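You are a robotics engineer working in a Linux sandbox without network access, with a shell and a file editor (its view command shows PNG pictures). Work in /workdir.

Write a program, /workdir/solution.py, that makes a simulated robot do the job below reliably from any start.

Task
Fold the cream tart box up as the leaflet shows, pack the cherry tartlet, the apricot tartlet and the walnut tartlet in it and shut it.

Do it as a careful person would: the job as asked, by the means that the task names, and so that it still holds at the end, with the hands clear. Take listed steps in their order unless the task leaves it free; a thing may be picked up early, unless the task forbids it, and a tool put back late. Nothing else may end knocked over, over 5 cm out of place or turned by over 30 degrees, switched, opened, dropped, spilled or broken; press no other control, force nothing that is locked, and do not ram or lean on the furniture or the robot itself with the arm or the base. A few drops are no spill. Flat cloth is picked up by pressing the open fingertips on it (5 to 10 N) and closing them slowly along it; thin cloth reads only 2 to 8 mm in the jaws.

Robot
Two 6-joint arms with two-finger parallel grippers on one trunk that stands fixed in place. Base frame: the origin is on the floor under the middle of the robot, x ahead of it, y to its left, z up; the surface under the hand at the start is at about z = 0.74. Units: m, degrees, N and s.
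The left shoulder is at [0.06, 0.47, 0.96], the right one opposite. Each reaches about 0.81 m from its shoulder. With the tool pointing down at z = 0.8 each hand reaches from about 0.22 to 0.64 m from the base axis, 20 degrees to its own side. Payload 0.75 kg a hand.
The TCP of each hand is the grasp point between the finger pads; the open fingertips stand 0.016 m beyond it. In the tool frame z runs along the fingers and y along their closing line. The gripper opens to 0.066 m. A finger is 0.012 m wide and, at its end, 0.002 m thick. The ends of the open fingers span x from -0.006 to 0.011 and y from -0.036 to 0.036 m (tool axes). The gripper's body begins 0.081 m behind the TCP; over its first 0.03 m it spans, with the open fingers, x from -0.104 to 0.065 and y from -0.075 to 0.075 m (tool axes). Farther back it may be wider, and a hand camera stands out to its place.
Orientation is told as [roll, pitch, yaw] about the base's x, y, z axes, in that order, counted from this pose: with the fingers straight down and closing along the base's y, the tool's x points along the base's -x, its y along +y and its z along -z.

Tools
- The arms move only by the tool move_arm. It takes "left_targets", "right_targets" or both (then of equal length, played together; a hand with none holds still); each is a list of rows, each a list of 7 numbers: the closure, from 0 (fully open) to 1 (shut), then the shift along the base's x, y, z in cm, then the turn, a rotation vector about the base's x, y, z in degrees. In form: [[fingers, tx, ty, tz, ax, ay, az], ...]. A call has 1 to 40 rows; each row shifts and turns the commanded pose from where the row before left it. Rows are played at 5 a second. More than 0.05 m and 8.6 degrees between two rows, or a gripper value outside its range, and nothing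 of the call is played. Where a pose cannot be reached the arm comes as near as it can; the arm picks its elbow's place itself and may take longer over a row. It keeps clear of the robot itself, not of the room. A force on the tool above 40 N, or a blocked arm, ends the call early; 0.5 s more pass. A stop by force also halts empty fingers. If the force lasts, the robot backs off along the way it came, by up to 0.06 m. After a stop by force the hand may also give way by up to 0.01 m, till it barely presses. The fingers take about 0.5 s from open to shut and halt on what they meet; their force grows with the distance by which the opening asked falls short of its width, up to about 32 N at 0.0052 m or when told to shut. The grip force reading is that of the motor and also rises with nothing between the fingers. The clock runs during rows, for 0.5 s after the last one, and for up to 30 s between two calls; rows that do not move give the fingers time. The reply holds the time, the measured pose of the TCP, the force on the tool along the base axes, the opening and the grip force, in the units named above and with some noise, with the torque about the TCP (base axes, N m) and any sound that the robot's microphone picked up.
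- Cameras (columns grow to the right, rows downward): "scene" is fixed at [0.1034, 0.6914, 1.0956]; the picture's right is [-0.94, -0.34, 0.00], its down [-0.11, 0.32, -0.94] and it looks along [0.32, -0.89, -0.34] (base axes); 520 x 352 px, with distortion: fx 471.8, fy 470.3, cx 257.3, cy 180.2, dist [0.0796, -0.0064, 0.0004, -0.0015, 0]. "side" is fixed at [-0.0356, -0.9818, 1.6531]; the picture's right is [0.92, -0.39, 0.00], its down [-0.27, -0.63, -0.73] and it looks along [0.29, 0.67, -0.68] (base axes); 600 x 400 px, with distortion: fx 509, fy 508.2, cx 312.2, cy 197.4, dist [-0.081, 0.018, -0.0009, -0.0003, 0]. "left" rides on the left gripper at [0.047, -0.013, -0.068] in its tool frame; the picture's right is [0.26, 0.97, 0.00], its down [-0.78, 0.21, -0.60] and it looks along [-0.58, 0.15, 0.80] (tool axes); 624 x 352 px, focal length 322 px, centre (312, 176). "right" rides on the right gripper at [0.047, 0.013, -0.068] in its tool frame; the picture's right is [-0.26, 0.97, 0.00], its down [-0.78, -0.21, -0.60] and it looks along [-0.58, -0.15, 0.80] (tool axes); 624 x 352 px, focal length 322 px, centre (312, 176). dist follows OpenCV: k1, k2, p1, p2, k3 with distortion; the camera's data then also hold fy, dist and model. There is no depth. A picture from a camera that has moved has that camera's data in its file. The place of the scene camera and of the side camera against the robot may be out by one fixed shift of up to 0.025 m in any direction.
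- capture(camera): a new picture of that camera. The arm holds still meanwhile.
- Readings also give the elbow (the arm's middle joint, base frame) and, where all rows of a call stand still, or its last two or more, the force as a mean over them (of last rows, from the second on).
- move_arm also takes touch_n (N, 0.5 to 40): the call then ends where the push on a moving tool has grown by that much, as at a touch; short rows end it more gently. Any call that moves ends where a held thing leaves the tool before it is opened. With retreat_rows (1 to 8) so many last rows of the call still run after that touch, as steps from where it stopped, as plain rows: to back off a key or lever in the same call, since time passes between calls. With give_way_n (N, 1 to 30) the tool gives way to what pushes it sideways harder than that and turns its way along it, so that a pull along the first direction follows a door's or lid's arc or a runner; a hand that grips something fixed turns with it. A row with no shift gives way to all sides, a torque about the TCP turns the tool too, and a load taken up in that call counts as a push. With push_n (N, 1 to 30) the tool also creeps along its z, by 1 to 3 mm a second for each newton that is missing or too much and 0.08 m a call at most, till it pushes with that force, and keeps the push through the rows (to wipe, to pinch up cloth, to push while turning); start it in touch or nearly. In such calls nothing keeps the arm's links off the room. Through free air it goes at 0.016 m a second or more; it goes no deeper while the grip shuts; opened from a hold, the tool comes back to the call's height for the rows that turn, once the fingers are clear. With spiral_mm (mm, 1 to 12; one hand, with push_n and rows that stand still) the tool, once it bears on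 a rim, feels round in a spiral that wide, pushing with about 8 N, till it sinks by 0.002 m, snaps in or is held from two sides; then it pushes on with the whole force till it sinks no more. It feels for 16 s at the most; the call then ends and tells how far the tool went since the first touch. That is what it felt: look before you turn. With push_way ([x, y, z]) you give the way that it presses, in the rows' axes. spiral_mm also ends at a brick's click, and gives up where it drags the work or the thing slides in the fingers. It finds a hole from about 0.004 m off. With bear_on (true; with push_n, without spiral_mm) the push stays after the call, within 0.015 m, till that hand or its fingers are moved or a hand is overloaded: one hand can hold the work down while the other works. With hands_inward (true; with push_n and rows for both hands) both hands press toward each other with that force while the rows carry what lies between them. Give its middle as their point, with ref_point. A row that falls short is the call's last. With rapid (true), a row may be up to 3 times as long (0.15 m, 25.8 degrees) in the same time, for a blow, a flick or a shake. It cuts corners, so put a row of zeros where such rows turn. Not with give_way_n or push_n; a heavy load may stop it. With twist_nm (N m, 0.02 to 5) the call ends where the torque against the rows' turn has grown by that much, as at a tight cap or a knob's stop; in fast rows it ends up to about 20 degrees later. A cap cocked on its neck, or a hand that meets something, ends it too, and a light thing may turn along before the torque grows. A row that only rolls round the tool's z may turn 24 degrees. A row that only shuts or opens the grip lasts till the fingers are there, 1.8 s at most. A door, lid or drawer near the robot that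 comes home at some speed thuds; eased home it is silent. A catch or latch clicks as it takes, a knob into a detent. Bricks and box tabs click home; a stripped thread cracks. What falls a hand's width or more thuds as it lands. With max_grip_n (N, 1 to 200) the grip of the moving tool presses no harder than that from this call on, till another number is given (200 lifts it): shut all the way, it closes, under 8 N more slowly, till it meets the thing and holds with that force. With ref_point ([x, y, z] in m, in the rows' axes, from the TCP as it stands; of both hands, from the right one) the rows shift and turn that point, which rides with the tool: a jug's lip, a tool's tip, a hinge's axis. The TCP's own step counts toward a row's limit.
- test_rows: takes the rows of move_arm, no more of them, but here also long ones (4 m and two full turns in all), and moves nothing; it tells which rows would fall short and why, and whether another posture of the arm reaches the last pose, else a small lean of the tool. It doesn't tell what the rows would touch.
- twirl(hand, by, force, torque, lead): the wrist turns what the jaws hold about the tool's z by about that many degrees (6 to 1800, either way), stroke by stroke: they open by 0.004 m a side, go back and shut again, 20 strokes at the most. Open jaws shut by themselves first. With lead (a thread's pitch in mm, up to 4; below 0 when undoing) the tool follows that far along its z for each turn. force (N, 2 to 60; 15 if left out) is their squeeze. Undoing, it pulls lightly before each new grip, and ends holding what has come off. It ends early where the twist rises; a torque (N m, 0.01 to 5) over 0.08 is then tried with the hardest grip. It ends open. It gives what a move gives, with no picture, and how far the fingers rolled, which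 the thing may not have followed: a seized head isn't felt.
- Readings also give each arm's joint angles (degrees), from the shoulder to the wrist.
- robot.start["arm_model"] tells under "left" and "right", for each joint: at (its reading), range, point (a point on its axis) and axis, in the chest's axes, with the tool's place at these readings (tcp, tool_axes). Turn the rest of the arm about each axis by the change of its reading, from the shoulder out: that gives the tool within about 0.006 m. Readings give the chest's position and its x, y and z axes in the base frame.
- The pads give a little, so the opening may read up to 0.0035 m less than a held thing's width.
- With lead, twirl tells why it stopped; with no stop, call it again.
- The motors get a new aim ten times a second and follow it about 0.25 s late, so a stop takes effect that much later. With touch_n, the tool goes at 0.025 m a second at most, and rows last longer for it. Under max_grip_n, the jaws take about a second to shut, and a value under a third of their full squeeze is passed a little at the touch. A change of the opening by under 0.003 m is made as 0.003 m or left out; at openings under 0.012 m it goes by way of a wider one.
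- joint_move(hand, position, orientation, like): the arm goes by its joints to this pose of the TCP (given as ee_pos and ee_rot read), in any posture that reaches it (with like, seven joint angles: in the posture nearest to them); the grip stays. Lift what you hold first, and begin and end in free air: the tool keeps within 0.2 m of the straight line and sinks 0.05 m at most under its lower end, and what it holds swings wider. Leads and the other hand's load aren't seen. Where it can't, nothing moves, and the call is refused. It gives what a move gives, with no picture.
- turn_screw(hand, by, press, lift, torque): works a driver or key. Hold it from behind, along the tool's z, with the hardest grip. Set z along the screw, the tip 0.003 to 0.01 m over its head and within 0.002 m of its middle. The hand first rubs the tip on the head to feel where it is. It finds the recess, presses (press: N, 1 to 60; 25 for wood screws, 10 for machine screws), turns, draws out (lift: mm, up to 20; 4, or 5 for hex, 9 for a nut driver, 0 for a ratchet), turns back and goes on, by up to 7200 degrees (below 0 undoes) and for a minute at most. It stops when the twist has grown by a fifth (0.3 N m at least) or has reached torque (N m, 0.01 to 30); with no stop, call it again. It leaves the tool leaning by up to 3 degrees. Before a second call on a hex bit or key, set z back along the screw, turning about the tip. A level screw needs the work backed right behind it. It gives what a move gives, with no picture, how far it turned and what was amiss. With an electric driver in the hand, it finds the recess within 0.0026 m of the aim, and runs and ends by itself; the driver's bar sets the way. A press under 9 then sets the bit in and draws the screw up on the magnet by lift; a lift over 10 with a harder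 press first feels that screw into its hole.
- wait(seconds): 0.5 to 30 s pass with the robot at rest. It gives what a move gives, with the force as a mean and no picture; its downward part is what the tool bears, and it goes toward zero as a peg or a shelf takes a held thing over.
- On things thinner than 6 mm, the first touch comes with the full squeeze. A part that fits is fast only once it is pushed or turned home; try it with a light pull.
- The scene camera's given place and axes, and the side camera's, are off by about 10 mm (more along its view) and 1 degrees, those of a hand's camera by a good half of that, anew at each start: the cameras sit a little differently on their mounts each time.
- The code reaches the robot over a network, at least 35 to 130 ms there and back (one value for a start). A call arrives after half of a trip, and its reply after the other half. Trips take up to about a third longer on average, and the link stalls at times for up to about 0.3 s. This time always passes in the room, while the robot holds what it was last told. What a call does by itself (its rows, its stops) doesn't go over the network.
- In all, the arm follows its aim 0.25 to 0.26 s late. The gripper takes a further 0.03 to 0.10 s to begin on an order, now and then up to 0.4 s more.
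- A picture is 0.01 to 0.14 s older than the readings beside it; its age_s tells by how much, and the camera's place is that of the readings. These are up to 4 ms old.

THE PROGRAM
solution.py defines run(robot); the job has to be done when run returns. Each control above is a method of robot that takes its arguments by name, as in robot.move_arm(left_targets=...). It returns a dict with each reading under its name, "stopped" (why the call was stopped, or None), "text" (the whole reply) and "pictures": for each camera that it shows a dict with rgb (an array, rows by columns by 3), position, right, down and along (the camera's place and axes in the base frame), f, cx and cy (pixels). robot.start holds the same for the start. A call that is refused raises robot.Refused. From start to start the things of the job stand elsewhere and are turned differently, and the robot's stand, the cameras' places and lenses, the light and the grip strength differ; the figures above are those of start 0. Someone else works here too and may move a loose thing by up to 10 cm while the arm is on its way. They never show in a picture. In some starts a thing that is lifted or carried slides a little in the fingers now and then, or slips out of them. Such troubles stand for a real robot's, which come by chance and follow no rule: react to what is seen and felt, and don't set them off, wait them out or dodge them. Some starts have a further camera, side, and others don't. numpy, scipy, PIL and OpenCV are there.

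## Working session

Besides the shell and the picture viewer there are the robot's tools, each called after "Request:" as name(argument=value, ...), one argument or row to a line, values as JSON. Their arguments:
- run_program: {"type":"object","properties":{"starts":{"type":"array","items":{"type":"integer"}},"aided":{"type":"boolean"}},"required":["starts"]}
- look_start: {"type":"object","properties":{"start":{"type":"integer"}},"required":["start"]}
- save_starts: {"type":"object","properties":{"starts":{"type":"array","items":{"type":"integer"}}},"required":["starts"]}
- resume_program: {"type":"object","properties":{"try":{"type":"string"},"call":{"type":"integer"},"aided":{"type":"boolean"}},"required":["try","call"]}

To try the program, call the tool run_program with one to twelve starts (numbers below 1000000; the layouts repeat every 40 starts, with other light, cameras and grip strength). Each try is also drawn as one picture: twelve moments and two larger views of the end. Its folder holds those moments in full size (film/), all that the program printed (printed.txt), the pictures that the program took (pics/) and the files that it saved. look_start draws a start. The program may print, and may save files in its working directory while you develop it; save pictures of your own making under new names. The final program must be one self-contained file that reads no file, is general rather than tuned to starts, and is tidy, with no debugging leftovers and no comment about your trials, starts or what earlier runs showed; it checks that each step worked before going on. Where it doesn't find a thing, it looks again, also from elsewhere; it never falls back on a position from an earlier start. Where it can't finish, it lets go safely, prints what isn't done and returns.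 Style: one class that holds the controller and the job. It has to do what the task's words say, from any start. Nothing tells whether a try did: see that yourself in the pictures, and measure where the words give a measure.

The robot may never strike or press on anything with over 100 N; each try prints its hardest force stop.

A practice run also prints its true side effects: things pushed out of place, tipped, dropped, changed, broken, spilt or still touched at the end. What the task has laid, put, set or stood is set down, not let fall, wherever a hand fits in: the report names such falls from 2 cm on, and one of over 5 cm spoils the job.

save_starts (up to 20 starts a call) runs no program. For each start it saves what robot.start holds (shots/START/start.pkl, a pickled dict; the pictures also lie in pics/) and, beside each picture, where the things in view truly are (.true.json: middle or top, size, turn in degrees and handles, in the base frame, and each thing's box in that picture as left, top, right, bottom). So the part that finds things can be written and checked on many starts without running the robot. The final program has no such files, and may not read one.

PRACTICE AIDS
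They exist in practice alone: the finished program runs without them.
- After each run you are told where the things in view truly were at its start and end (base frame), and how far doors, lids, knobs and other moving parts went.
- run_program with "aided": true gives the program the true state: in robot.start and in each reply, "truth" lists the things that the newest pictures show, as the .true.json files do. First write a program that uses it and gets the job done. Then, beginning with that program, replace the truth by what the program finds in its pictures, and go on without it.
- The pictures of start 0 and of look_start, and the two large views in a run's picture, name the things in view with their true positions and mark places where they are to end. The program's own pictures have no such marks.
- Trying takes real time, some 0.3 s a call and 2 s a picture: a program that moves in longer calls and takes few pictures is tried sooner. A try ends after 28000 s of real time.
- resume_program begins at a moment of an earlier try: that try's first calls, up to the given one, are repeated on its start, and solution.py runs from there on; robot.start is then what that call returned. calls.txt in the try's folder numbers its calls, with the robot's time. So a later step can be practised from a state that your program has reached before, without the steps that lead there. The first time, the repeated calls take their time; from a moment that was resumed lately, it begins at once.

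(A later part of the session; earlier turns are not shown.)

View /workdir/v/a.png

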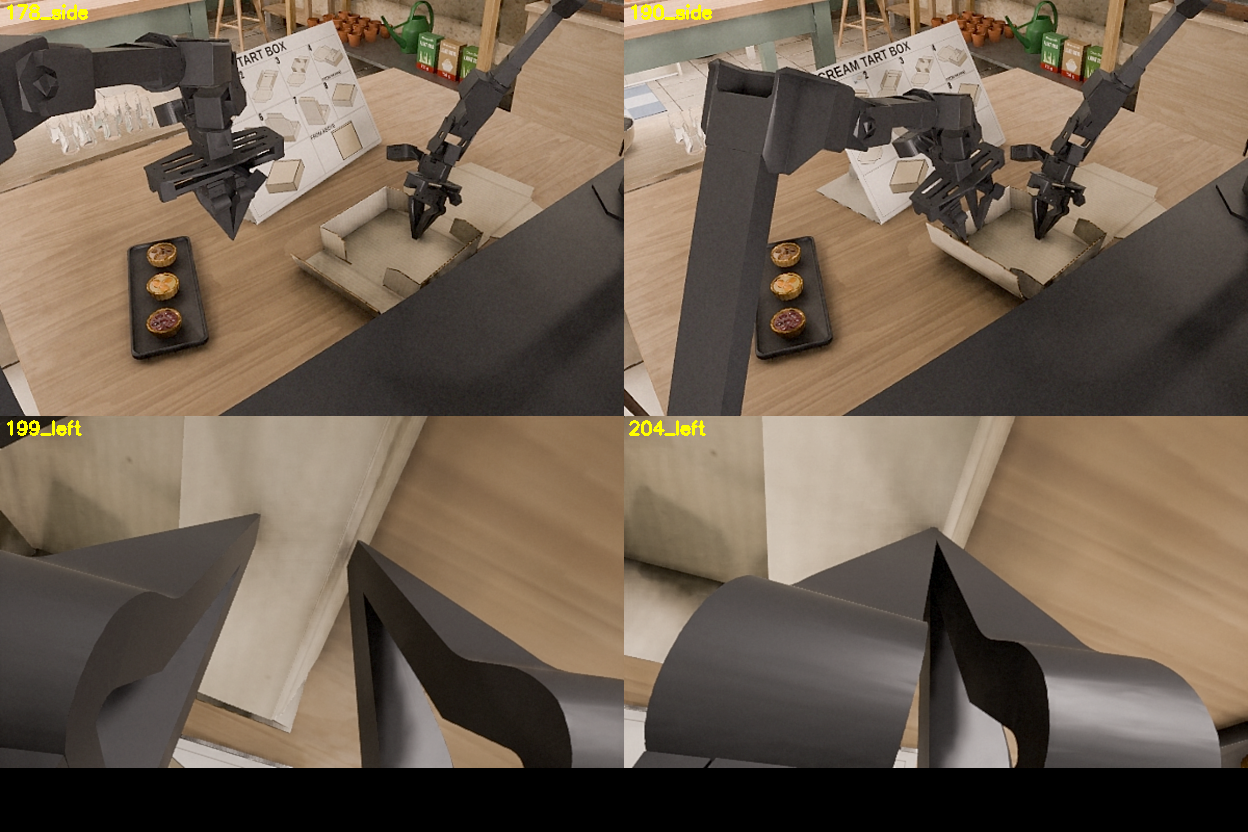

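```bash
cd /workdir; ls; ls src dev; wc -l src/*; cat src/a_head.py src/b_class.py src/c_arm.py
```

```text
dev
pics
runs
shots
solution.py
src
start0
v
dev:
an1.py
an10.py
an11.py
an2.py
an3.py
an4.py
an5.py
an6.py
an7.py
an8.py
an9.py
b2.py
base0.py
build.py
calib.pkl
e10.py
e11.py
e12.py
e13.py
e14.py
e15.py
e16.py
e17.py
e18.py
e19.py
e2.py
e20.py
e21.py
e22.py
e3.py
e4.py
e5.py
e6.py
e7.py
e8.py
e9.py
fing.py
fing2.py
fing3.py
flat.py
flines.pkl
geo.py
h.py
h2.py
lay.py
lay2.py
leaf.py
lib0.py
lib1.py
m.py
mont.py
o.sh
off.py
poses.json
summ.py
truthgeo.py

src:
a_head.py
b_class.py
c_arm.py
d_box.py
f_job.py
   94 src/a_head.py
   15 src/b_class.py
  165 src/c_arm.py
   40 src/d_box.py
  183 src/f_job.py
  497 total
"""Fold the cream tart box, pack the three tartlets in it and shut it."""
from types import SimpleNamespace

import cv2
import numpy as np
from scipy.spatial.transform import Rotation

HANDS = ('left', 'right')
X, Y, Z = np.eye(3)
JOINTS = [0, 1, 3, 4, 5, 6]              # the third joint reading is a fixed dummy
OPEN = 0.066
TIP = np.array([0.0045, 0.0, 0.016])     # midway between the fingertips, tool axes

# How far a joint trails its command: friction (rad), and the parts that grow with the
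# gravity torque of one kilogram at the hand (rad per N m); then its stiffness (N m per rad).
FRICTION = np.radians([0.275, 0.06, 0.55, 0.14, 0.177, 0.366])
LOAD_FRICTION = np.radians([0, 0.149, 0, 0, 0, 0])
SAG = np.radians([0, 0.276, 0.139, 0.8, 0.175, 0])
STIFFNESS = np.array([65.0, 265.0, 227.0, 25.0, 45.0, 10.0])

TABLE = 0.740
CARD = 0.003
MM = 0.001


def both_sides(half):
    return half + [(-u, v) for u, v in half[::-1]]


def make_panels():
    """The blank in mm: u points away from the robot, v toward the front wall.

    Each panel has its parent, a point of its crease, its way outward from there, and its outline."""
    panels = {
        'base': (None, (0, 0), (0, 0), both_sides([(97.5, -91.6), (97.5, 91.6)])),
        'front wall': ('base', (0, 91.6), (0, 1), both_sides([(97.7, 91.6), (97.7, 141.6)])),
        'wall top': ('front wall', (0, 141.6), (0, 1), both_sides([(94.2, 141.6), (94.0, 148.5)])),
        'inner wall': ('wall top', (0, 148.5), (0, 1), both_sides(
            [(94.0, 148.5), (92.2, 194.9), (72, 194.9), (71, 197.9), (38, 197.9), (37, 194.9)])),
        'back wall': ('base', (0, -91.6), (0, -1), both_sides([(97.5, -141.6), (97.5, -91.6)])),
        'lid': ('back wall', (0, -141.6), (0, -1), both_sides([(93.3, -314), (93.3, -141.6)])),
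        'flap': ('lid', (0, -314), (0, -1), both_sides([(77, -356.7), (88, -314)]))}
    for side, sign in (('far', 1), ('near', -1)):
        def mirrored(outline):
            return [(sign * u, v) for u, v in outline[::sign]]
        panels[side + ' side'] = ('base', (sign * 97.5, 0), (sign, 0), mirrored(
            [(97.5, -88.4), (147.9, -88.4), (147.9, 88.4), (97.5, 88.4)]))
        panels[side + ' front ear'] = (side + ' side', (sign * 97.5, 88.2), (0, 1), mirrored(
            [(99.8, 88.2), (146, 88.2), (146, 128.5), (136, 147), (99.8, 147)]))
        panels[side + ' back ear'] = (side + ' side', (sign * 97.5, -88.2), (0, -1), mirrored(
            [(100, -145.9), (135.5, -145.9), (146, -126.5), (146, -88.2), (100, -88.2)]))
        panels[side + ' wing'] = ('lid', (sign * 93, -141.6), (sign, 0), mirrored(
            [(93, -307.8), (135, -291.5), (135, -193), (122.6, -170.6), (111.5, -157.5), (101, -149.7), (93, -148)]))
    return {name: SimpleNamespace(parent=parent, crease=np.array([*crease, 1.5]) * MM, out=np.array([*out, 0.0]),
                                  outline=np.array(outline) * MM, index=5 + number)
            for number, (name, (parent, crease, out, outline)) in enumerate(panels.items())}


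PANELS = make_panels()
SET = 0.59                               # the share of a held bend that the card keeps


def turn(axis, degrees):
    """Rotation matrix about an axis."""
    return from_vector(np.radians(degrees) * unit(axis))


def from_vector(vector):
    return Rotation.from_rotvec(vector).as_matrix()


def to_vector(matrix):
    return Rotation.from_matrix(matrix).as_rotvec()


def unit(vector):
    vector = np.asarray(vector, float)
    return vector / np.maximum(np.linalg.norm(vector, axis=-1, keepdims=True), 1e-12)


def tool_axes(roll_pitch_yaw):
    """The tool's axes (columns) for an orientation as the robot tells it."""
    return Rotation.from_euler('xyz', roll_pitch_yaw, degrees=True).as_matrix() @ np.diag([-1.0, 1.0, -1.0])


def hand_axes(back, bracket):
    """Tool axes, given the way from the fingertips to the wrist and the side that the hand camera sees."""
    z = -unit(back)
    x = -unit(bracket - z * (z @ bracket))
    return np.column_stack([x, np.cross(z, x), z])


def polar(radius, degrees):
    return radius * np.array([np.cos(np.radians(degrees)), np.sin(np.radians(degrees))])


ARM_STATE = {'left': slice(20, 32), 'right': slice(32, 44)}


class Packer:
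    """Controller and job."""

    def __init__(self, robot):
        self.robot, self.last = robot, robot.start
        self.state = np.zeros(68)
        self.arms = {}
        for hand in HANDS:
            self.make_arm(hand)

    # ------------------------------------------------------------------ arms

    def make_arm(self, hand):
        model = self.robot.start['arm_model'][hand]
        chest = np.array(self.last['chest position'])
        arm = SimpleNamespace(
            at=np.radians(model['at'])[JOINTS], limits=np.radians(model['range'])[JOINTS],
            points=np.array(model['point'])[JOINTS] + chest, axes=unit(np.array(model['axis'])[JOINTS]),
            tcp=np.array(model['tcp']) + chest, tool=from_vector(to_vector(np.array(model['tool_axes']).T)),
            closure=0.0, aim=None)
        arm.cross = np.cross(np.eye(3)[None], arm.axes[:, None])
        self.arms[hand] = arm
        self.anchor(hand, np.zeros(6))

    def forward(self, hand, q):
        """TCP, tool axes, Jacobian and joint places at these joint angles."""
        arm = self.arms[hand]
        angle = (q - arm.at)[:, None, None]
        steps = np.eye(3) + np.sin(angle) * arm.cross + (1 - np.cos(angle)) * arm.cross @ arm.cross
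        rotation, shift = np.eye(3), np.zeros(3)
        places, axes = np.zeros((6, 3)), np.zeros((6, 3))
        for j in range(6):
            places[j], axes[j] = rotation @ arm.points[j] + shift, rotation @ arm.axes[j]
            rotation = rotation @ steps[j]
            shift = places[j] - rotation @ arm.points[j]
        tcp = rotation @ arm.tcp + shift
        return tcp, rotation @ arm.tool, np.vstack([np.cross(axes, tcp - places).T, axes.T]), places

    def inverse(self, hand, tcp, axes, q):
        """Joint angles near q for a pose, or None."""
        limits = self.arms[hand].limits
        weight = np.array([1, 1, 1, 0.2, 0.2, 0.2])
        for _ in range(30):
            at, at_axes, jacobian, _ = self.forward(hand, q)
            error = np.r_[tcp - at, to_vector(axes @ at_axes.T)] * weight
            if np.linalg.norm(error) < 2e-5:
                return q
            jacobian = jacobian * weight[:, None]
            step = np.linalg.solve(jacobian.T @ jacobian + 1e-6 * np.eye(6), jacobian.T @ error)
            q = np.clip(q + step * min(1.0, 0.5 / np.abs(step).max()), limits[:, 0] + 0.05, limits[:, 1] - 0.05)
        return None

    def read_pose(self, hand):
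        return np.array(self.last[hand + '_ee_pos']), tool_axes(self.last[hand + '_ee_rot'])

    def joints(self, hand):
        return np.radians(self.last[hand + '_joint angles'])[JOINTS]

    def gap(self, hand):
        return self.last[hand + '_finger_gap']

    def true_pose(self, hand, q=None, errors=None):
        """Where the fingertips truly are at these joint readings, and the tool's axes."""
        errors = self.state[ARM_STATE[hand]] if errors is None else errors
        tcp, axes, _, _ = self.forward(hand, (self.joints(hand) if q is None else q) + errors[:6])
        return tcp + errors[6:9] + axes @ (errors[9:12] + TIP), axes

    def joints_for(self, hand, tip, axes, q):
        """The joint readings that truly put the fingertips at a pose, or None."""
        errors = self.state[ARM_STATE[hand]]
        q = self.inverse(hand, tip - errors[6:9] - axes @ (errors[9:12] + TIP), axes, q + errors[:6])
        return None if q is None else q - errors[:6]

    def lead(self, hand, q, going, force=None):
        """How far the joints must be commanded beyond q, going in these directions and exerting this force."""
        tcp, axes, jacobian, places = self.forward(hand, q)
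        gravity = 9.81 * np.cross(jacobian[3:].T, tcp - 0.12 * axes[:, 2] - places)[:, 2]
        lead = SAG * gravity + (FRICTION + LOAD_FRICTION * np.abs(gravity)) * going
        if force is not None:
            lead = lead + jacobian.T @ np.r_[force, np.cross(axes @ TIP, force)] / STIFFNESS
        return lead

    def anchor(self, hand, going):
        """Take the commanded pose to be the one that holds the arm where it is."""
        arm, q = self.arms[hand], self.joints(hand)
        arm.command = self.forward(hand, q + self.lead(hand, q, going))[:2]
        arm.going, arm.aim = going, None
        arm.doubt = np.diag([0.004] * 3 + [0.006] * 3) ** 2

    def learn_command(self, hand, moved):
        """After a move through free air, the joints that moved tell where the command really lies."""
        arm, q = self.arms[hand], self.joints(hand)
        tcp, axes, jacobian, _ = self.forward(hand, q + self.lead(hand, q, arm.going))
        to_joints = np.linalg.pinv(jacobian, 1e-3)[moved]
        surprise = to_joints @ np.r_[tcp - arm.command[0], to_vector(axes @ arm.command[1].T)]
        arm.doubt = arm.doubt + np.diag([0.0005] * 3 + [0.0008] * 3) ** 2
        noise = to_joints @ np.diag([0.0006] * 3 + [0.002] * 3) ** 2 @ to_joints.T + 0.0012 ** 2 * np.eye(len(surprise))
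        gain = arm.doubt @ to_joints.T @ np.linalg.inv(to_joints @ arm.doubt @ to_joints.T + noise)
        fix = gain @ surprise
        arm.doubt = arm.doubt - gain @ to_joints @ arm.doubt
        arm.command = arm.command[0] + fix[:3], from_vector(fix[3:]) @ arm.command[1]

    def call(self, name, **arguments):
        reply = getattr(self.robot, name)(**arguments)
        if 'clock' in reply:
            self.last = reply
        return reply

    def plan_rows(self, hand, way, step):
        """Rows for a way of poses, with the lead that the soft joints need."""
        arm = self.arms[hand]
        q = self.joints(hand)
        before = arm.aim or self.pose(*self.true_pose(hand))
        closure, going, command = arm.closure, arm.going.copy(), arm.command
        rows, travel, trailing = [], np.zeros(6), np.zeros(6)
        for pose in way:
            swing = to_vector(pose.axes @ before.axes.T)
            count = max(pose.rows, int(np.ceil(max(np.linalg.norm(pose.tip - before.tip) / step,
                                                   np.linalg.norm(swing) / min(4 * step, 0.11)))))
            closure = closure if pose.gap is None else float(np.clip(1 - pose.gap / OPEN, 0, 1))
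            for share in np.arange(1, count + 1) / count:
                q_next = self.joints_for(hand, before.tip + share * (pose.tip - before.tip),
                                         from_vector(share * swing) @ before.axes, q)
                if q_next is None:
                    raise RuntimeError('the %s arm cannot reach there' % hand)
                change = q_next - q
                moving = np.abs(change) > np.radians(0.03)
                travel = np.where(moving & (change * going <= 0), -trailing, travel) + np.abs(change)
                trailing = 0.5 * trailing + np.abs(change)
                going = np.where(moving, np.sign(change), going)
                q = q_next
                force = before.force + share * (pose.force - before.force)
                target = self.forward(hand, q + self.lead(hand, q, going, force))[:2]
                shift, twist = 100 * (target[0] - command[0]), np.degrees(to_vector(target[1] @ command[1].T))
                parts = int(max(np.linalg.norm(shift) / 4.9, np.linalg.norm(twist) / 8.5)) + 1
                rows += [[closure, *(shift / parts), *(twist / parts)]] * parts
                command = target
            before = pose
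        return SimpleNamespace(rows=rows, going=going, command=command, closure=closure, aim=before,
                               moved=travel > np.radians(0.5))

    @staticmethod
    def pose(tip, axes, gap=None, force=(0, 0, 0), rows=1):
        """A pose of the fingertips, with the opening to ask for and the force to exert there."""
        return SimpleNamespace(tip=np.array(tip, float), axes=axes, gap=gap, force=np.array(force, float), rows=rows)

    def move(self, ways, step=0.03, hold=0, free=False, **options):
        """Play a way for one hand or for both. `free`: it ends in free air."""
        plans = {hand: self.plan_rows(hand, way, step) for hand, way in ways.items()}
        length = max(len(plan.rows) for plan in plans.values()) + hold
        for first in range(0, length, 40):
            targets = {}
            for hand, plan in plans.items():
                rows = plan.rows + [[plan.closure, 0, 0, 0, 0, 0, 0]] * (length - len(plan.rows))
                targets[hand + '_targets'] = [[float(value) for value in row] for row in rows[first:first + 40]]
            reply = self.call('move_arm', **targets, **options)
            if reply['stopped'] or 'out of reach' in reply['text']:
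                for hand in plans:
                    self.arms[hand].closure = float(np.clip(1 - self.gap(hand) / OPEN, 0, 1))
                    self.anchor(hand, np.zeros(6))
                return False
        for hand, plan in plans.items():
            arm = self.arms[hand]
            arm.going, arm.command, arm.closure, arm.aim = plan.going, plan.command, plan.closure, plan.aim
            if free and plan.moved.any():
                self.learn_command(hand, plan.moved)
        return True

    def settle(self, hand, within=0.0012):
        """Trim the hand onto its aim, in free air."""
        aim = self.arms[hand].aim
        for _ in range(3):
            if aim is None or np.linalg.norm(self.true_pose(hand)[0] - aim.tip) < within:
                break
            self.move({hand: [self.pose(aim.tip, aim.axes, rows=1)]}, hold=1, free=True)
```

```bash
cd /workdir; cat src/d_box.py src/f_job.py
```

```text
    # ------------------------------------------------------------------ the box's shape

    def frames(self, state=None):
        """For each panel, the rotation and shift that carry it from the flat blank to where it is."""
        state = self.state if state is None else state
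        frames = {'base': (from_vector(state[3:6]), state[:3])}
        for name, panel in PANELS.items():
            if panel.parent:
                rotation, shift = frames[panel.parent]
                bend = from_vector(np.cross(panel.out, Z) * state[panel.index])
                frames[name] = rotation @ bend, shift + rotation @ (panel.crease - bend @ panel.crease)
        return frames

    def angle(self, name):
        return np.degrees(self.state[PANELS[name].index])

    def box_axes(self):
        return turn(Z, np.degrees(self.state[5]))

    def box_point(self, u, v, z):
        """A point in mm from the middle of the box's base, with z from the table."""
        return self.state[:3] + self.box_axes() @ np.array([u, v, z]) * MM

    def crease(self, name, along=0.0, bracket=Y):
        """A panel's crease, at so many mm along it from its point. `bracket` (box axes) tells which way is along."""
        panel = PANELS[name]
        rotation, shift = self.frames()[panel.parent]
        return SimpleNamespace(point=shift + rotation @ (panel.crease + bracket * along * MM),
                               out=rotation @ panel.out, up=rotation[:, 2], along=rotation @ bracket)

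    def astride(self, crease, place, lean, width, finger=0, gap=None, force=(0, 0), rows=1):
        """A pose with the jaws across a crease, leaning inward by `lean`.

        `place` (mm outward and up from the crease) is that of the outer (1) or inner (-1) fingertip or of
        the point between them (0) when the jaws stand `width` apart."""
        plane = np.column_stack([crease.out, crease.up])
        middle = np.array(place) - finger * polar(width / 2, lean)
        return self.pose(crease.point + plane @ middle * MM, hand_axes(plane @ polar(1, 90 + lean), crease.along),
                         (width if gap is None else gap) * MM, plane @ force, rows)

    # ------------------------------------------------------------------ moves

    def go(self, hand, *way, **options):
        return self.move({hand: way}, **options)

    def shifted(self, pose, shift, rows=1, force=(0, 0, 0)):
        return self.pose(pose.tip + shift, pose.axes, pose.gap, force, rows)

    def here(self, hand):
        return self.arms[hand].aim or self.pose(*self.true_pose(hand))

    def travel(self, hand, pose, height=0.12):
        """Go to a pose in free air by way of a safe height."""
        start, level = self.here(hand), TABLE + height
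        way = []
        if start.tip[2] < level:
            way.append(self.pose([*start.tip[:2], level], start.axes))
        over = self.pose([*pose.tip[:2], max(level, pose.tip[2])], pose.axes, pose.gap)
        way += self.by_joints(hand, way[-1] if way else start, over)
        self.go(hand, *way, pose, self.shifted(pose, 0, rows=1), free=True)

    def by_joints(self, hand, start, goal):
        """Poses on a straight line that roll the wrist the way round that its range allows."""
        arm = self.arms[hand]
        rolls = []
        for pose in (start, goal):
            heading = np.arctan2(pose.tip[1] - arm.points[0][1], pose.tip[0] - arm.points[0][0])
            tilt = Rotation.align_vectors([pose.axes[:, 2]], [-Z])[0]
            level = tilt.inv().as_matrix() @ pose.axes
            roll = (np.arctan2(-level[1, 0], -level[0, 0]) - heading + np.pi) % (2 * np.pi) - np.pi
            rolls.append(np.r_[tilt.as_rotvec(), heading + roll])
        way = []
        for share in (0.25, 0.5, 0.75, 1):
            now = rolls[0] + share * (rolls[1] - rolls[0])
            way.append(self.pose(start.tip + share * (goal.tip - start.tip),
                                 from_vector(now[:3]) @ tool_axes([0, 0, np.degrees(now[3])]), goal.gap))
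        return way

    def come_down(self, hand, pose, last=0.010, height=0.12):
        """Travel to just above a pose and trim the hand's place there."""
        self.travel(hand, self.shifted(pose, (last + 0.02) * Z), height)
        self.go(hand, self.shifted(pose, last * Z, rows=3), hold=1, free=True)
        self.settle(hand, 0.002)

    def pause(self, seconds):
        self.call('wait', seconds=seconds)

    # ------------------------------------------------------------------ folds

    def pinch_up(self, hand, crease, length, span, tilt=0.0, spare=1.0):
        """Bend a flat panel off the table: one fingertip presses in the crease or slit that lies `span`
        inside its edge, the other squeezes the edge, and the hand rolls over the first."""
        width = span + spare

        def edge(lean, press, outside, push=0, gap=None, rows=2):
            return self.astride(crease, (length + outside, -0.5), lean + tilt, width, 1, gap, (-push, -press), rows)

        def rolled(lean, press, gap=0, rows=2):
            return self.astride(crease, (length + outside - width, 1.0), lean + tilt, width - 2, -1, gap, (0, -press), rows)

        self.come_down(hand, edge(-6, 0, 8), height=0.04)
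        self.go(hand, edge(-6, 2, 8, rows=3))
        for push, press in ((1, 1), (2, 0), (3, -1.5), (4, -3)):
            self.go(hand, edge(-6, press, -6, push, rows=3), hold=1)
            outside = ((self.true_pose(hand)[0] - crease.point) @ crease.out + self.gap(hand) / 2) / MM - length
            if outside < -3:
                break
        self.go(hand, edge(-3, 8, outside, push=1), edge(-2.5, 20, outside), edge(-2.5, 20, outside, gap=0, rows=1),
                edge(-2, 20, outside, gap=0, rows=4), rolled(6, 22), rolled(20, 20), rolled(42, 16, rows=4), max_grip_n=17)
        caught = self.gap(hand) / MM > span - 8
        if caught:
            self.pause(3)
            self.go(hand, rolled(24, 10, rows=4), rolled(24, 0, gap=min(width + 10, 66), rows=3))
        self.go(hand, self.pose(self.here(hand).tip + 0.022 * Z, self.here(hand).axes, OPEN, rows=2), free=True)
        return caught

    def on_faces(self, crease, edge, slope, lean, depth, gap=0, rows=2):
        """A pose with a panel's edge `depth` up the outer pad and the inner fingertip on the panel's face."""
        skew = np.radians(slope - lean)
        width = max(2.0, depth / np.tan(skew) + 3 / np.sin(skew) - 0.1 * depth)
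        tip = edge + polar(1.5, slope - 90) - polar(depth, 90 + lean) - polar(0.1 * depth, lean)
        return self.astride(crease, tip, lean, width, 1, width if gap is None else gap, rows=rows)

    def bend_over(self, hand, crease, edge_at, start, peak):
        """Grip a slightly raised panel by its faces, bend it to `peak` and hold it there till it has set.

        `edge_at` gives the place of the panel's edge for each slope."""
        depth = min(edge_at(start)[1] - 1, 24)
        first = self.on_faces(crease, edge_at(start), start, -8, depth, gap=None, rows=4)
        wide = self.astride(crease, edge_at(start) + (9, -depth - 1), -8, 66, 1, rows=3)
        self.come_down(hand, wide, last=0.012, height=0.04)
        way = [self.on_faces(crease, edge_at(slope), slope, np.interp(slope, [20, 55, 95, 135], [-7, 0, 12, 47]), depth)
               for slope in np.linspace(start + 7, peak, 8)]
        self.go(hand, wide, first, *way, max_grip_n=25)
        if not 0.0008 < self.gap(hand) < 0.008:
            return False
        self.pause(8)
        self.go(hand, *[self.on_faces(crease, edge_at(slope), slope, slope - 90, depth, rows=3)
                        for slope in (110, SET * peak + 3)])
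        return True

    def let_go(self, hand, gap=0.03, rise=0.04):
        here = self.here(hand)
        self.go(hand, self.pose(here.tip, here.axes, gap, rows=2), self.pose(here.tip, here.axes, rows=2),
                self.pose(here.tip - rise * here.axes[:, 2], here.axes, rows=2), free=True)

    def carry_box(self, hand, x, y, yaw):
        """Slide the box, which the hand holds, to a new place."""
        here, swing = self.here(hand), turn(Z, yaw - np.degrees(self.state[5]))
        goal = np.array([x, y, self.state[2]])
        self.go(hand, self.pose(goal + swing @ (here.tip - self.state[:3]), swing @ here.axes, rows=3), step=0.012)
        self.state[:3], self.state[5] = goal, np.radians(yaw)

    def drag(self, hand, x, y, v=-40):
        """Slide the box over the table under the pressing fingertips."""
        pose = self.pose(self.box_point(0, v, 3), self.box_axes() @ tool_axes([0, 0, 90]), 0.04)
        shift = np.array([x, y, self.state[2]]) - self.state[:3]
        self.come_down(hand, pose)
        self.go(hand, self.shifted(pose, 0, 2, -12 * Z), self.shifted(pose, 0, 1, 3 * unit(shift) - 12 * Z),
                self.shifted(pose, shift, 3, 3 * unit(shift) - 12 * Z), step=0.015)
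        self.state[:2] += (self.true_pose(hand)[0] - pose.tip)[:2]
        self.arms[hand].aim.tip[:2] = self.true_pose(hand)[0][:2]
        self.lift_off(hand)

    def hold_down(self, hand, u, v, lean, press=15, height=0.12):
        """Press the shut fingers on the card, leaning toward the hand's own side."""
        axes, side = self.box_axes(), 1 if hand == 'left' else -1
        pose = self.pose(self.box_point(u, v, 3 + 2 * np.sin(np.radians(lean))),
                         hand_axes(axes @ np.r_[0, polar(1, 90 - side * lean)], axes[:, 0]), 0.0)
        self.come_down(hand, pose, height=height)
        self.go(hand, self.shifted(pose, 0, 2), self.shifted(pose, 0, 2, -press * Z))

    def lift_off(self, hand, rise=0.05):
        here = self.here(hand)
        self.go(hand, self.shifted(here, 0, 2), self.shifted(here, 0.008 * Z, 2), self.shifted(here, rise * Z, 2), free=True)

    def roll_in(self, hand, name, along, radius, peak, flip, height=0.12):
        """Grip an ear or a wing from the end of its crease and fold it in by a roll of the wrist."""
        panel = PANELS[name]
        crease = self.crease(name, along, PANELS[panel.parent].out)
        plane = np.column_stack([crease.out, crease.up])

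        def at(angle, gap, rows=1):
            way = plane @ polar(1, angle)
            return self.pose(crease.point + radius * MM * way, hand_axes(crease.along, flip * way), gap, rows=rows)

        start = self.angle(name)
        ready = at(start, 0.034, rows=3)
        self.travel(hand, self.shifted(ready, 0.045 * crease.along), height)
        self.go(hand, ready, hold=1, free=True)
        self.go(hand, at(start, 0.0005, rows=3), hold=2, max_grip_n=20)
        if not 0.0008 < self.gap(hand) < 0.008:
            self.let_go(hand)
            return False
        self.go(hand, *[at(angle, None) for angle in np.arange(start + 6, peak, 6)], at(peak, None))
        self.pause(8)
        self.go(hand, *[at(angle, None) for angle in np.linspace(peak, SET * peak, 11)[1:]])
        self.let_go(hand, 0.02)
        return True

    @staticmethod
    def on_inner_wall(wall, roll, radius):
        """A point on the inner wall in mm from the front crease, with the front wall up by `wall` and the two
        creases on its top bent by `roll` together."""
        return polar(50, wall) + polar(6.9, wall + roll / 2) + polar(radius, wall + roll)

    def roll_front(self, along=0):
        crease = self.crease('front wall', along, X)

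        def pushing(wall, roll, lean, width, force, rows=3, gap=None):
            tip = self.on_inner_wall(wall, roll, 33) + polar(2, wall + roll - 90) + polar(2, lean) * (roll < 100)
            return self.astride(crease, tip, lean, width, -1, gap, polar(force, min(wall + roll + 90, 270)), rows)

        wall, roll = self.angle('front wall'), self.angle('wall top') + self.angle('inner wall')
        first = pushing(wall, roll, -42, 0, 0)
        self.travel('left', self.shifted(first, 0.015 * crease.out + 0.005 * Z), 0.11)
        self.go('left', first, hold=1)
        for values in ((52, 53, -38, 0, 2), (70, 63, -30, 0, 3.5), (86, 75, -18, 66, 4.5), (90, 92, -10, 66, 5),
                       (90, 108, -6, 66, 5), (90, 112, -5, 40, 5), (90, 128, -3, 34, 5), (90, 145, 0, 27, 4),
                       (90, 162, 0, 18, 3)):
            self.go('left', pushing(*values))
        self.go('left', pushing(90, 180, 0, 9, 0, gap=0), hold=4, max_grip_n=200)
```

```bash
cd /workdir; cat dev/b2.py dev/h.py dev/h2.py dev/o.sh dev/m.py dev/e22.py dev/e21.py dev/e20.py dev/e19.py dev/e8.py; cat dev/off.py
```

```text
import sys,re,base64,glob
def cut(f,stop="if __name__"):
    s=open('/workdir/dev/'+f).read(); s=s[:s.index(stop)] if stop in s else s
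    return '\n'.join(l for l in s.split('\n') if not re.match(r'(from (fing|lib0|geo|flat) |import sys;)',l))+'\n'
s=''.join(open('/workdir/src/'+f).read() for f in('a_head.py','b_class.py','c_arm.py','d_box.py','f_job.py'))
s+='Rot=Rotation\n'+cut('fing.py')+cut('flat.py','def load(')+'def coarse'+open('/workdir/dev/flat.py').read().split('def coarse')[1]+cut('h.py')+cut('h2.py')
st='None'
if len(sys.argv)>2:
    r,n=sys.argv[2].split(':'); st="__import__('base64').b64decode(%r)"%base64.b64encode(open(glob.glob(f'/workdir/runs/{r}*/state{n}.pkl')[0],'rb').read()).decode()
open('/workdir/solution.py','w').write(s+f'STATE={st}\n'+open(sys.argv[1]).read())
import pickle
OUT=open('out.txt','w')
def fmt(x): return '['+' '.join('%g'%(round(v,3)+0) for v in x.ravel())+']' if isinstance(x,np.ndarray) else str(x)
def print(*a): OUT.write(' '.join(fmt(x) for x in a)+'\n'); OUT.flush()
class Dev(Packer):
    def __init__(s,robot,state=None):
        s.log=[]; s.n=0; s.T={}; s.quiet=False
        if state: s.__dict__.update(pickle.loads(state)); s.robot=robot; s.log=[]
        else:
            Packer.__init__(s,robot); s.mount={}; s.P={h:np.diag(np.array([.015,.008,.008,.05,.035,.04]+[.004]*3+[.001]*3)**2) for h in HANDS}
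        s.note(robot.start,'start',{})
        if not state: s.ref=s.frame()
    def note(s,L,name,kw):
        for t in L.get('truth',[]): s.T[t['name'].replace('cream tart box ','')]=t
        s.log.append(dict(n=s.n,name=name,kw=kw,L={k:v for k,v in L.items() if k!='pictures'}))
    def call(s,name,**kw):
        L=Packer.call(s,name,**kw); s.n+=1; s.note(L,name,kw); return L
    def mark(s):
        d={k:v for k,v in s.__dict__.items() if k not in('robot','log')}; d['last']={k:v for k,v in s.last.items() if k not in('pictures','truth')}
        pickle.dump(d,open(f'state{s.n}.pkl','wb')); print('MARK',s.n)
    def save(s): pickle.dump(s.log,open('log.pkl','wb')); s.mark()
    def cap(s,cam): return s.call('capture',camera=cam)['pictures'][cam]
    def ang(s): return {k:t['now'] for k,t in s.T.items() if 'now' in t and abs(t['now'])>0.9}
    def frame(s):
        T=s.T; b=T['cream tart box']; y0=b['yaw']-180; y0=(y0+180)%360-180
        if 'front wall' in T and 'back wall' in T:
            d=np.array(T['front wall']['pivot'])-T['back wall']['pivot']; y=np.degrees(np.arctan2(-d[0],d[1]))
            if abs(y-y0)<0.8: y0=(y+y0)/2
        return np.array([*b['centre'][:2],0.74]),turn(Z,y0)
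    def look(s,h):
        rgb=s.cap(h)['rgb']; o,B=s.frame(); first=h not in s.mount
        if first: s.mount[h]=fit_fingers(rgb,h)[0]
        ct,Rt=fcam(h,s.mount[h]); p,R=s.true_pose(h); p=p-R@TIP; M=fmask(h,s.mount[h],s.gap(h)); P,N,_=outline()
        cc,RR=B.T@(p+R@ct-o),B.T@R@Rt
        if first: cc,RR=coarse(rgb,cc,RR,M,P,N)
        cc,RR,e,ok,Q,H=fit_pose(rgb,cc,RR,M,P,N,(15,10,6,4,2,2))
        Rm=B@RR@Rt.T; pm=o+B@cc-Rm@ct; Bb=np.kron(np.eye(2),B); cov=np.linalg.inv(Bb@H@Bb.T+np.eye(6))+np.diag([0.8e-3]*3+[0.003]*3)**2
        x=s.state[ARM_STATE[h]]
        A=np.c_[s.forward(h,s.joints(h)+x[:6])[2],np.eye(6)[:,:3],np.vstack([R,np.zeros((3,3))])]; r=np.r_[pm-p,to_vector(Rm@R.T)]
        K=s.P[h]@A.T@np.linalg.inv(A@s.P[h]@A.T+cov); x+=K@r; s.P[h]=s.P[h]-K@A@s.P[h]; s.arms[h].aim=None
        print('look',h,round(e,2),ok.sum(),(r*[1e3,1e3,1e3,57,57,57]).round(1))
    def rep(s,h,tag=''):
        L=s.last; b=s.T.get('cream tart box',{}); o,B=s.ref; p,R=s.true_pose(h); w=s.arms[h].aim or s.pose(p,R)
        snd=L['text'][L['text'].find('sound'):].split('\n')[0] if 'sound' in L['text'] else ''
        print(s.n,tag,h[0],(1000*B.T@(p-o)).round(0),'e',(1000*B.T@(p-w.tip)).round(1),np.degrees(B.T@to_vector(R@w.axes.T)).round(0),'F',(B.T@L[h+'_contact_force']).round(0),'g',round(1000*s.gap(h),1),L[h+'_grasp_force'],L['stopped'] or ('REACH' if 'out of reach' in L['text'] else ''),snd,'|',(1e3*B.T@(np.array(b['centre'])-o)).round(0),b.get('yaw'),b.get('tilt') or '',' '.join(''.join(w[0] for w in k.split())+'=%.0f'%v for k,v in s.ang().items()))
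    def go(s,h,*way,tag='',**kw):
        r=s.move({h:list(way)},**kw)
        if not s.quiet: s.rep(h,tag)
        return r
    def bp(s,u,v,z): o,B=s.ref; return o+B@np.array([u,v,z])/1e3
    def bR(s,yaw,ru=0,rv=0): B=s.ref[1]; return B@turn(X,ru)@turn(Y,rv)@tool_axes([0,0,yaw])
    def P_(s,u,v,z,yaw=0,ru=0,rv=0,gap=None,f=(0,0,0),n=1,side=0,w=None):
        R=s.bR(yaw,ru,rv); w=gap if w is None else w
        return s.pose(s.bp(u,v,z)-(side*w/2e3*R[:,1] if side else 0),R,None if gap is None else gap/1e3,s.ref[1]@np.array(f,float),n)
    def adopt(s,n):
        s.last=s.robot.start; s.n=n; s.ref=s.frame()
        for h in HANDS: s.anchor(h,np.zeros(6)); s.arms[h].closure=float(np.clip(1-s.gap(h)/OPEN,0,1)); s.arms[h].doubt*=4
    def th(s,name): return s.T[name]['now']
class Hinge:
    """r outward, z up (mm from the hinge at table level), lean>0 inward"""
    def __init__(s,c,h,at,out,yaw):
        s.c=c; s.h=h; s.at=np.array(at,float); s.out=np.array([*out,0.]); s.yaw=yaw
    def pose(s,r,z,lean,w,gap='w',f=(0,0),n=1,ref=1,along=0):
        # (r,z): tip of the outer (ref=1) or inner (ref=-1) finger at opening w
        c=s.c; B=c.ref[1]; ax=np.cross(s.out,Z); R=B@turn(ax,lean)@tool_axes([0,0,s.yaw]); t=np.radians(lean)
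        r,z=r-ref*w/2*np.cos(t),z-ref*w/2*np.sin(t); g=w if gap=='w' else gap
        return c.pose(c.bp(*(np.r_[s.at,0]+r*s.out+z*Z+along*ax)),R,None if g is None else g/1e3,B@(f[0]*s.out+f[1]*Z),n)
    def jack(s,th,lean,L,d,gap=0,f=(0,0),n=1):
        t,p=np.radians([th,lean]); E=np.array([L*np.cos(t)+1.5*np.sin(t),1.5+L*np.sin(t)-1.5*np.cos(t)])
        tip=E-d*np.array([-np.sin(p),np.cos(p)])-0.1*d*np.array([np.cos(p),np.sin(p)]); a=t-p
        w=max(2,d/np.tan(a)+3/np.sin(a)-0.1*d); return s.pose(*tip,lean,w,gap=w if gap=='w' else gap,f=f,n=n)
NAMES={n:n.replace('far','left').replace('near','right').replace('wing','lid wing').replace('flap','lid flap') for n in PANELS if n!='base'}
SHORT={n:''.join(w[0] for w in n.split()) for n in NAMES}; SHORT.update({'front wall':'FW','wall top':'WT','inner wall':'IW','back wall':'BW','lid':'LID','flap':'FL'})
class Dev2(Dev):
    def go(s,h,*way,tag='',**kw):
        r=s.move({h:list(way)},**kw)
        if not s.quiet and (not kw.get('free') or not r): s.rep(h,tag)
        return r
    def rep(s,h,tag=''):
        L=s.last; b=s.T.get('cream tart box',{}); o,B=s.state[:3],s.box_axes(); p,R=s.true_pose(h); w=s.arms[h].aim or s.pose(p,R)
        snd=' '.join(l for l in L['text'].split('\n') if 'sound' in l or 'heard' in l)
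        o2,B2=s.frame(); A={SHORT[n]:s.T[t]['now'] for n,t in NAMES.items() if t in s.T}; old=getattr(s,'shown',{}); ch={k:v for k,v in A.items() if abs(v-old.get(k,0))>1.5}; s.shown={**old,**ch}
        print(s.n,tag,h[0],(1000*B.T@(p-o)).round(0),'e',(1000*B.T@(p-w.tip)).round(0),'F',(B.T@L[h+'_contact_force']).round(0),'g',round(1000*s.gap(h),1),round(L[h+'_grasp_force']),L['stopped'] or ('REACH' if 'out of reach' in L['text'] else ''),snd,'|',np.r_[1e3*(B.T@(o2-o))[:2],np.degrees(to_vector(B2@B.T)[2])].round(0),b.get('tilt') or '',' '.join('%s=%.0f'%kv for kv in ch.items()))
    def peek(s,*cams):
        for cam in cams: s.cap(cam)
        o,B=s.frame(); s.state[:3]=o; s.state[3:6]=to_vector(B)
        for n,t in NAMES.items():
            if t in s.T: s.state[PANELS[n].index]=np.radians(s.T[t]['now'])
        if cams: print('PEEK',s.n,o[:2],round(np.degrees(s.state[5]),1),' '.join('%s=%.0f'%(SHORT[n],s.angle(n)) for n in NAMES if abs(s.angle(n))>1.5))
    def pause(s,t): Packer.pause(s,t)
def guard(f):
    def run(robot):
        c=Dev2(robot,STATE)
        try: f(c)
        except Exception:
            import traceback; print(traceback.format_exc()[-900:])
        c.save()
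    return run
cat $(ls -d /workdir/runs/* | tail -1)/out.txt
import sys,glob,cv2,numpy as np
from mont import mont
run=sorted(glob.glob('/workdir/runs/*'))[-1] if len(sys.argv)<2 or sys.argv[1]=='-' else glob.glob('/workdir/runs/'+sys.argv[1]+'*')[0]
pat=sys.argv[2] if len(sys.argv)>2 else '*'
fs=[f for p in pat.split(',') for f in sorted(glob.glob(run+'/pics/'+p+'.png')) if '/000_' not in f]
sl=sys.argv[3] if len(sys.argv)>3 else ':'
fs=eval('fs['+sl+']'); cols=int(sys.argv[4]) if len(sys.argv)>4 else 3; w=int(sys.argv[5]) if len(sys.argv)>5 else 520
mont([(255*(cv2.imread(f)/255.)**0.75).astype(np.uint8) for f in fs],'/workdir/v/a.png',cols,w,[f.split('/')[-1][:-4] for f in fs])
@guard
def run(c):
    cr=c.crease('front wall',0,X); h='left'
    def pt(b,wt,phi,r): return polar(50,b)+polar(6.9,b+wt)+polar(r,phi)
    def G(b,phi,gap=None,f=0,rows=2): return c.astride(cr,pt(b,3,phi,24),phi-90,0,0,gap,polar(f,b+90),rows)
    first=G(0,64,30); c.travel(h,c.shifted(first,-0.04*first.axes[:,2]),0.08); c.go(h,first,hold=1,free=True)
    c.go(h,G(0,64,0.5),hold=2,max_grip_n=20)
    for b,phi in((20,70),(45,78),(70,85),(94,88)): c.go(h,G(b,phi,0.5,2,3))
    c.pause(8); c.go(h,G(56,80,0.5,0,5)); c.let_go(h); c.peek('side'); c.mark()
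    cr=c.crease('front wall',0,X)
    def P(b,wt,phi,lean,w,f=(0,0),rows=3,gap=None): return c.astride(cr,pt(b,wt,phi,30)+polar(1.5,phi-90)+polar(2,lean)*(phi<170),lean,w,-1,gap,f,rows)
    phi=c.angle('front wall')+c.angle('wall top')+c.angle('inner wall'); first=P(54,3,phi,-45,40)
    c.travel(h,c.shifted(first,0.02*cr.out),0.12); c.go(h,first,hold=1)
    for a in((56,5,110,-45,40),(58,8,140,-45,40),(58,10,168,-45,40),(58,10,168,-45,30),(75,12,185,-28,30,(-2,0)),(91,15,205,-10,30,(-3,0))): c.go(h,P(*a))
    c.cap(h); c.mark()
    for a in((91,20,225,-4,25,(-3,-1)),(91,30,245,0,18,(-2,-1))): c.go(h,P(*a))
    c.go(h,P(91,60,268,0,10,gap=0),hold=4,max_grip_n=200); c.cap(h); c.mark()
@guard
def run(c):
    h='right'; c.travel('left',c.pose([0.3,0.2,0.95],tool_axes([0,0,0]))); c.peek()
    if not c.pinch_up(h,c.crease('inner wall',0,X),46.4,46.4): return
    c.peek(); c.mark()
    def edge(a): b=(a-20)*0.48; return polar(50,b)+polar(6.9,b+(a-b-20)/2)+polar(46.4,a)
    if not c.bend_over(h,c.crease('front wall',0,X),edge,20,137): return
    c.let_go(h); c.peek('side'); c.mark()
    c.drag(h,0.32,-0.135); c.peek(); c.hold_down(h,0,-45,30,18,height=0.05); c.peek('side'); c.mark()
    c.roll_front(); c.cap('left'); c.mark(); c.let_go('left',0.04,0.06); c.pause(3); c.rep('left'); c.peek('side','scene')
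@guard
def run(c):
    h='right'
    for side,u,flips in(('far',-55,(-1,-1)),('near',55,(1,1))):
        c.peek(); c.hold_down('left',u,175,45,height=0.06)
        for end,flip in zip(('front','back'),flips):
            c.peek(); c.state[PANELS[side+' side'].index]=np.pi/2
            if not c.roll_in(h,f'{side} {end} ear',27,36,147,flip): return
            c.peek('side'); c.mark()
        c.lift_off('left')
    c.peek('side','scene')
@guard
def run(c):
    h='right'; c.move({'left':[c.pose([0.3,0.3,1.0],tool_axes([0,0,0]))]},free=True); c.peek('side')
    c.drag(h,0.37,-0.2); c.peek('side')
    for side,a1,a2,goal in(('far',-117,-50,(0.405,-0.23,-10)),('near',112,20,(0.36,-0.23,0))):
        if not c.pinch_up(h,c.crease(side+' side',a1),48.5,46): return
        c.peek()
        if not c.bend_over(h,c.crease(side+' side',a2),lambda a:polar(50.4,a),20,135): return
        c.carry_box(h,*goal); c.let_go(h); c.peek('side'); c.mark()
def run(robot):
    c=Dev(robot); P=c.P_; k=dict(hold=1,free=True)
    h='right'; c.go('left',c.pose([0.3,0.38,1.0],tool_axes([0,0,0])),**k)
    c.go(h,P(-30,-100,220,0,0,25),**k); c.look(h)
    c.go(h,P(0,-60,170,90,-15),**k); c.look(h)
    c.go(h,P(-80,0,90,90),**k); c.look(h)
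    for p in((-80,0,60),(-80,0,70),(-70,0,70),(-70,-10,65),(-75,-10,65),(-75,-10,62),(-60,-250,200)): c.go(h,P(*p,90),**k)
    h='left'
    c.go(h,P(0,130,220,-90,-10),**k); c.look(h)
    c.go(h,P(-60,100,170,0,-25),**k); c.look(h)
    c.go(h,P(0,120,90,-90,-30),**k); c.look(h); c.mark()
    c.go(h,P(30,60,40,0,-35,gap=0),P(30,60,12,0,-35,n=3),**k); c.settle(h); c.rep(h)
    c.go(h,P(30,60,3,0,-35,n=2),P(30,60,3,0,-35,f=(0,0,-12),n=2),hold=1); c.cap('side'); c.mark()
    h='right'; c.ref=c.frame()
    def Q(u,z,lean=-5,v=-30,**k): return P(u,v,z,90,0,lean,gap=66,side=1,**k)
    c.go(h,Q(-156,80,v=-100),Q(-156,35),Q(-156,8,n=3),**k); c.mark()
    c.go(h,Q(-156,0,f=(0,0,-2),n=3),hold=1)
    c.go(h,Q(-148,0,f=(1,0,-2),n=2),Q(-148,0,f=(6,0,-1),n=3),hold=1); c.mark()
    for th in(5,10,20,30,40):
        t=np.radians(th); c.go(h,Q(-97.5-50.4*np.cos(t)-1.5*np.sin(t),1.5+50.4*np.sin(t)-1.5*np.cos(t),f=(6*np.cos(t)-2*np.sin(t),0,-6*np.sin(t)*0+1),n=2))
    for u in(-125,-115,-105,-98): c.go(h,Q(u,32,n=2),hold=1)
    c.cap(h);c.cap('side')
    c.go(h,Q(-150,32,n=4),hold=2)
    for u in(-85,-75,-65,-55):
        c.go(h,Q(u,30,n=4),hold=2); c.go(h,Q(-135,30,n=3),hold=2)
    c.call('wait',seconds=20); c.rep(h); c.cap('side')
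    c.save()
import pickle,types,numpy as np,glob
src=''.join(open(f).read() for f in sorted(glob.glob('/workdir/src/*.py')))
exec(src)
np.set_printoptions(suppress=True,linewidth=200,precision=3)
def packer(n=8):
    return Packer(types.SimpleNamespace(start=pickle.load(open(f'/workdir/shots/{n}/start.pkl','rb'))))
def seed(c,h,p):
    a=c.arms[h]; d=p.tip-a.points[0]; hd=np.arctan2(d[1],d[0]); R=p.axes
    tilt=Rotation.align_vectors([R[:,2]],[-Z])[0]; lv=tilt.inv().as_matrix()@R
    return hd,(np.arctan2(-lv[1,0],-lv[0,0])-hd+np.pi)%(2*np.pi)-np.pi
def margin(c,h,poses):
    m=99; q=None; lim=c.arms[h].limits
    for p in poses:
        if q is None:
            hd,roll=seed(c,h,p); q=np.array([hd*(1 if h=='right' else -1),0.7,1.5,0,0.8,-roll*(1 if h=='right' else -1)])
        q=c.joints_for(h,p.tip,p.axes,q)
        if q is None: return -1
        m=min(m,np.degrees(np.minimum(q-lim[:,0],lim[:,1]-q)).min(),np.degrees(q[2])-20)
    return m
```

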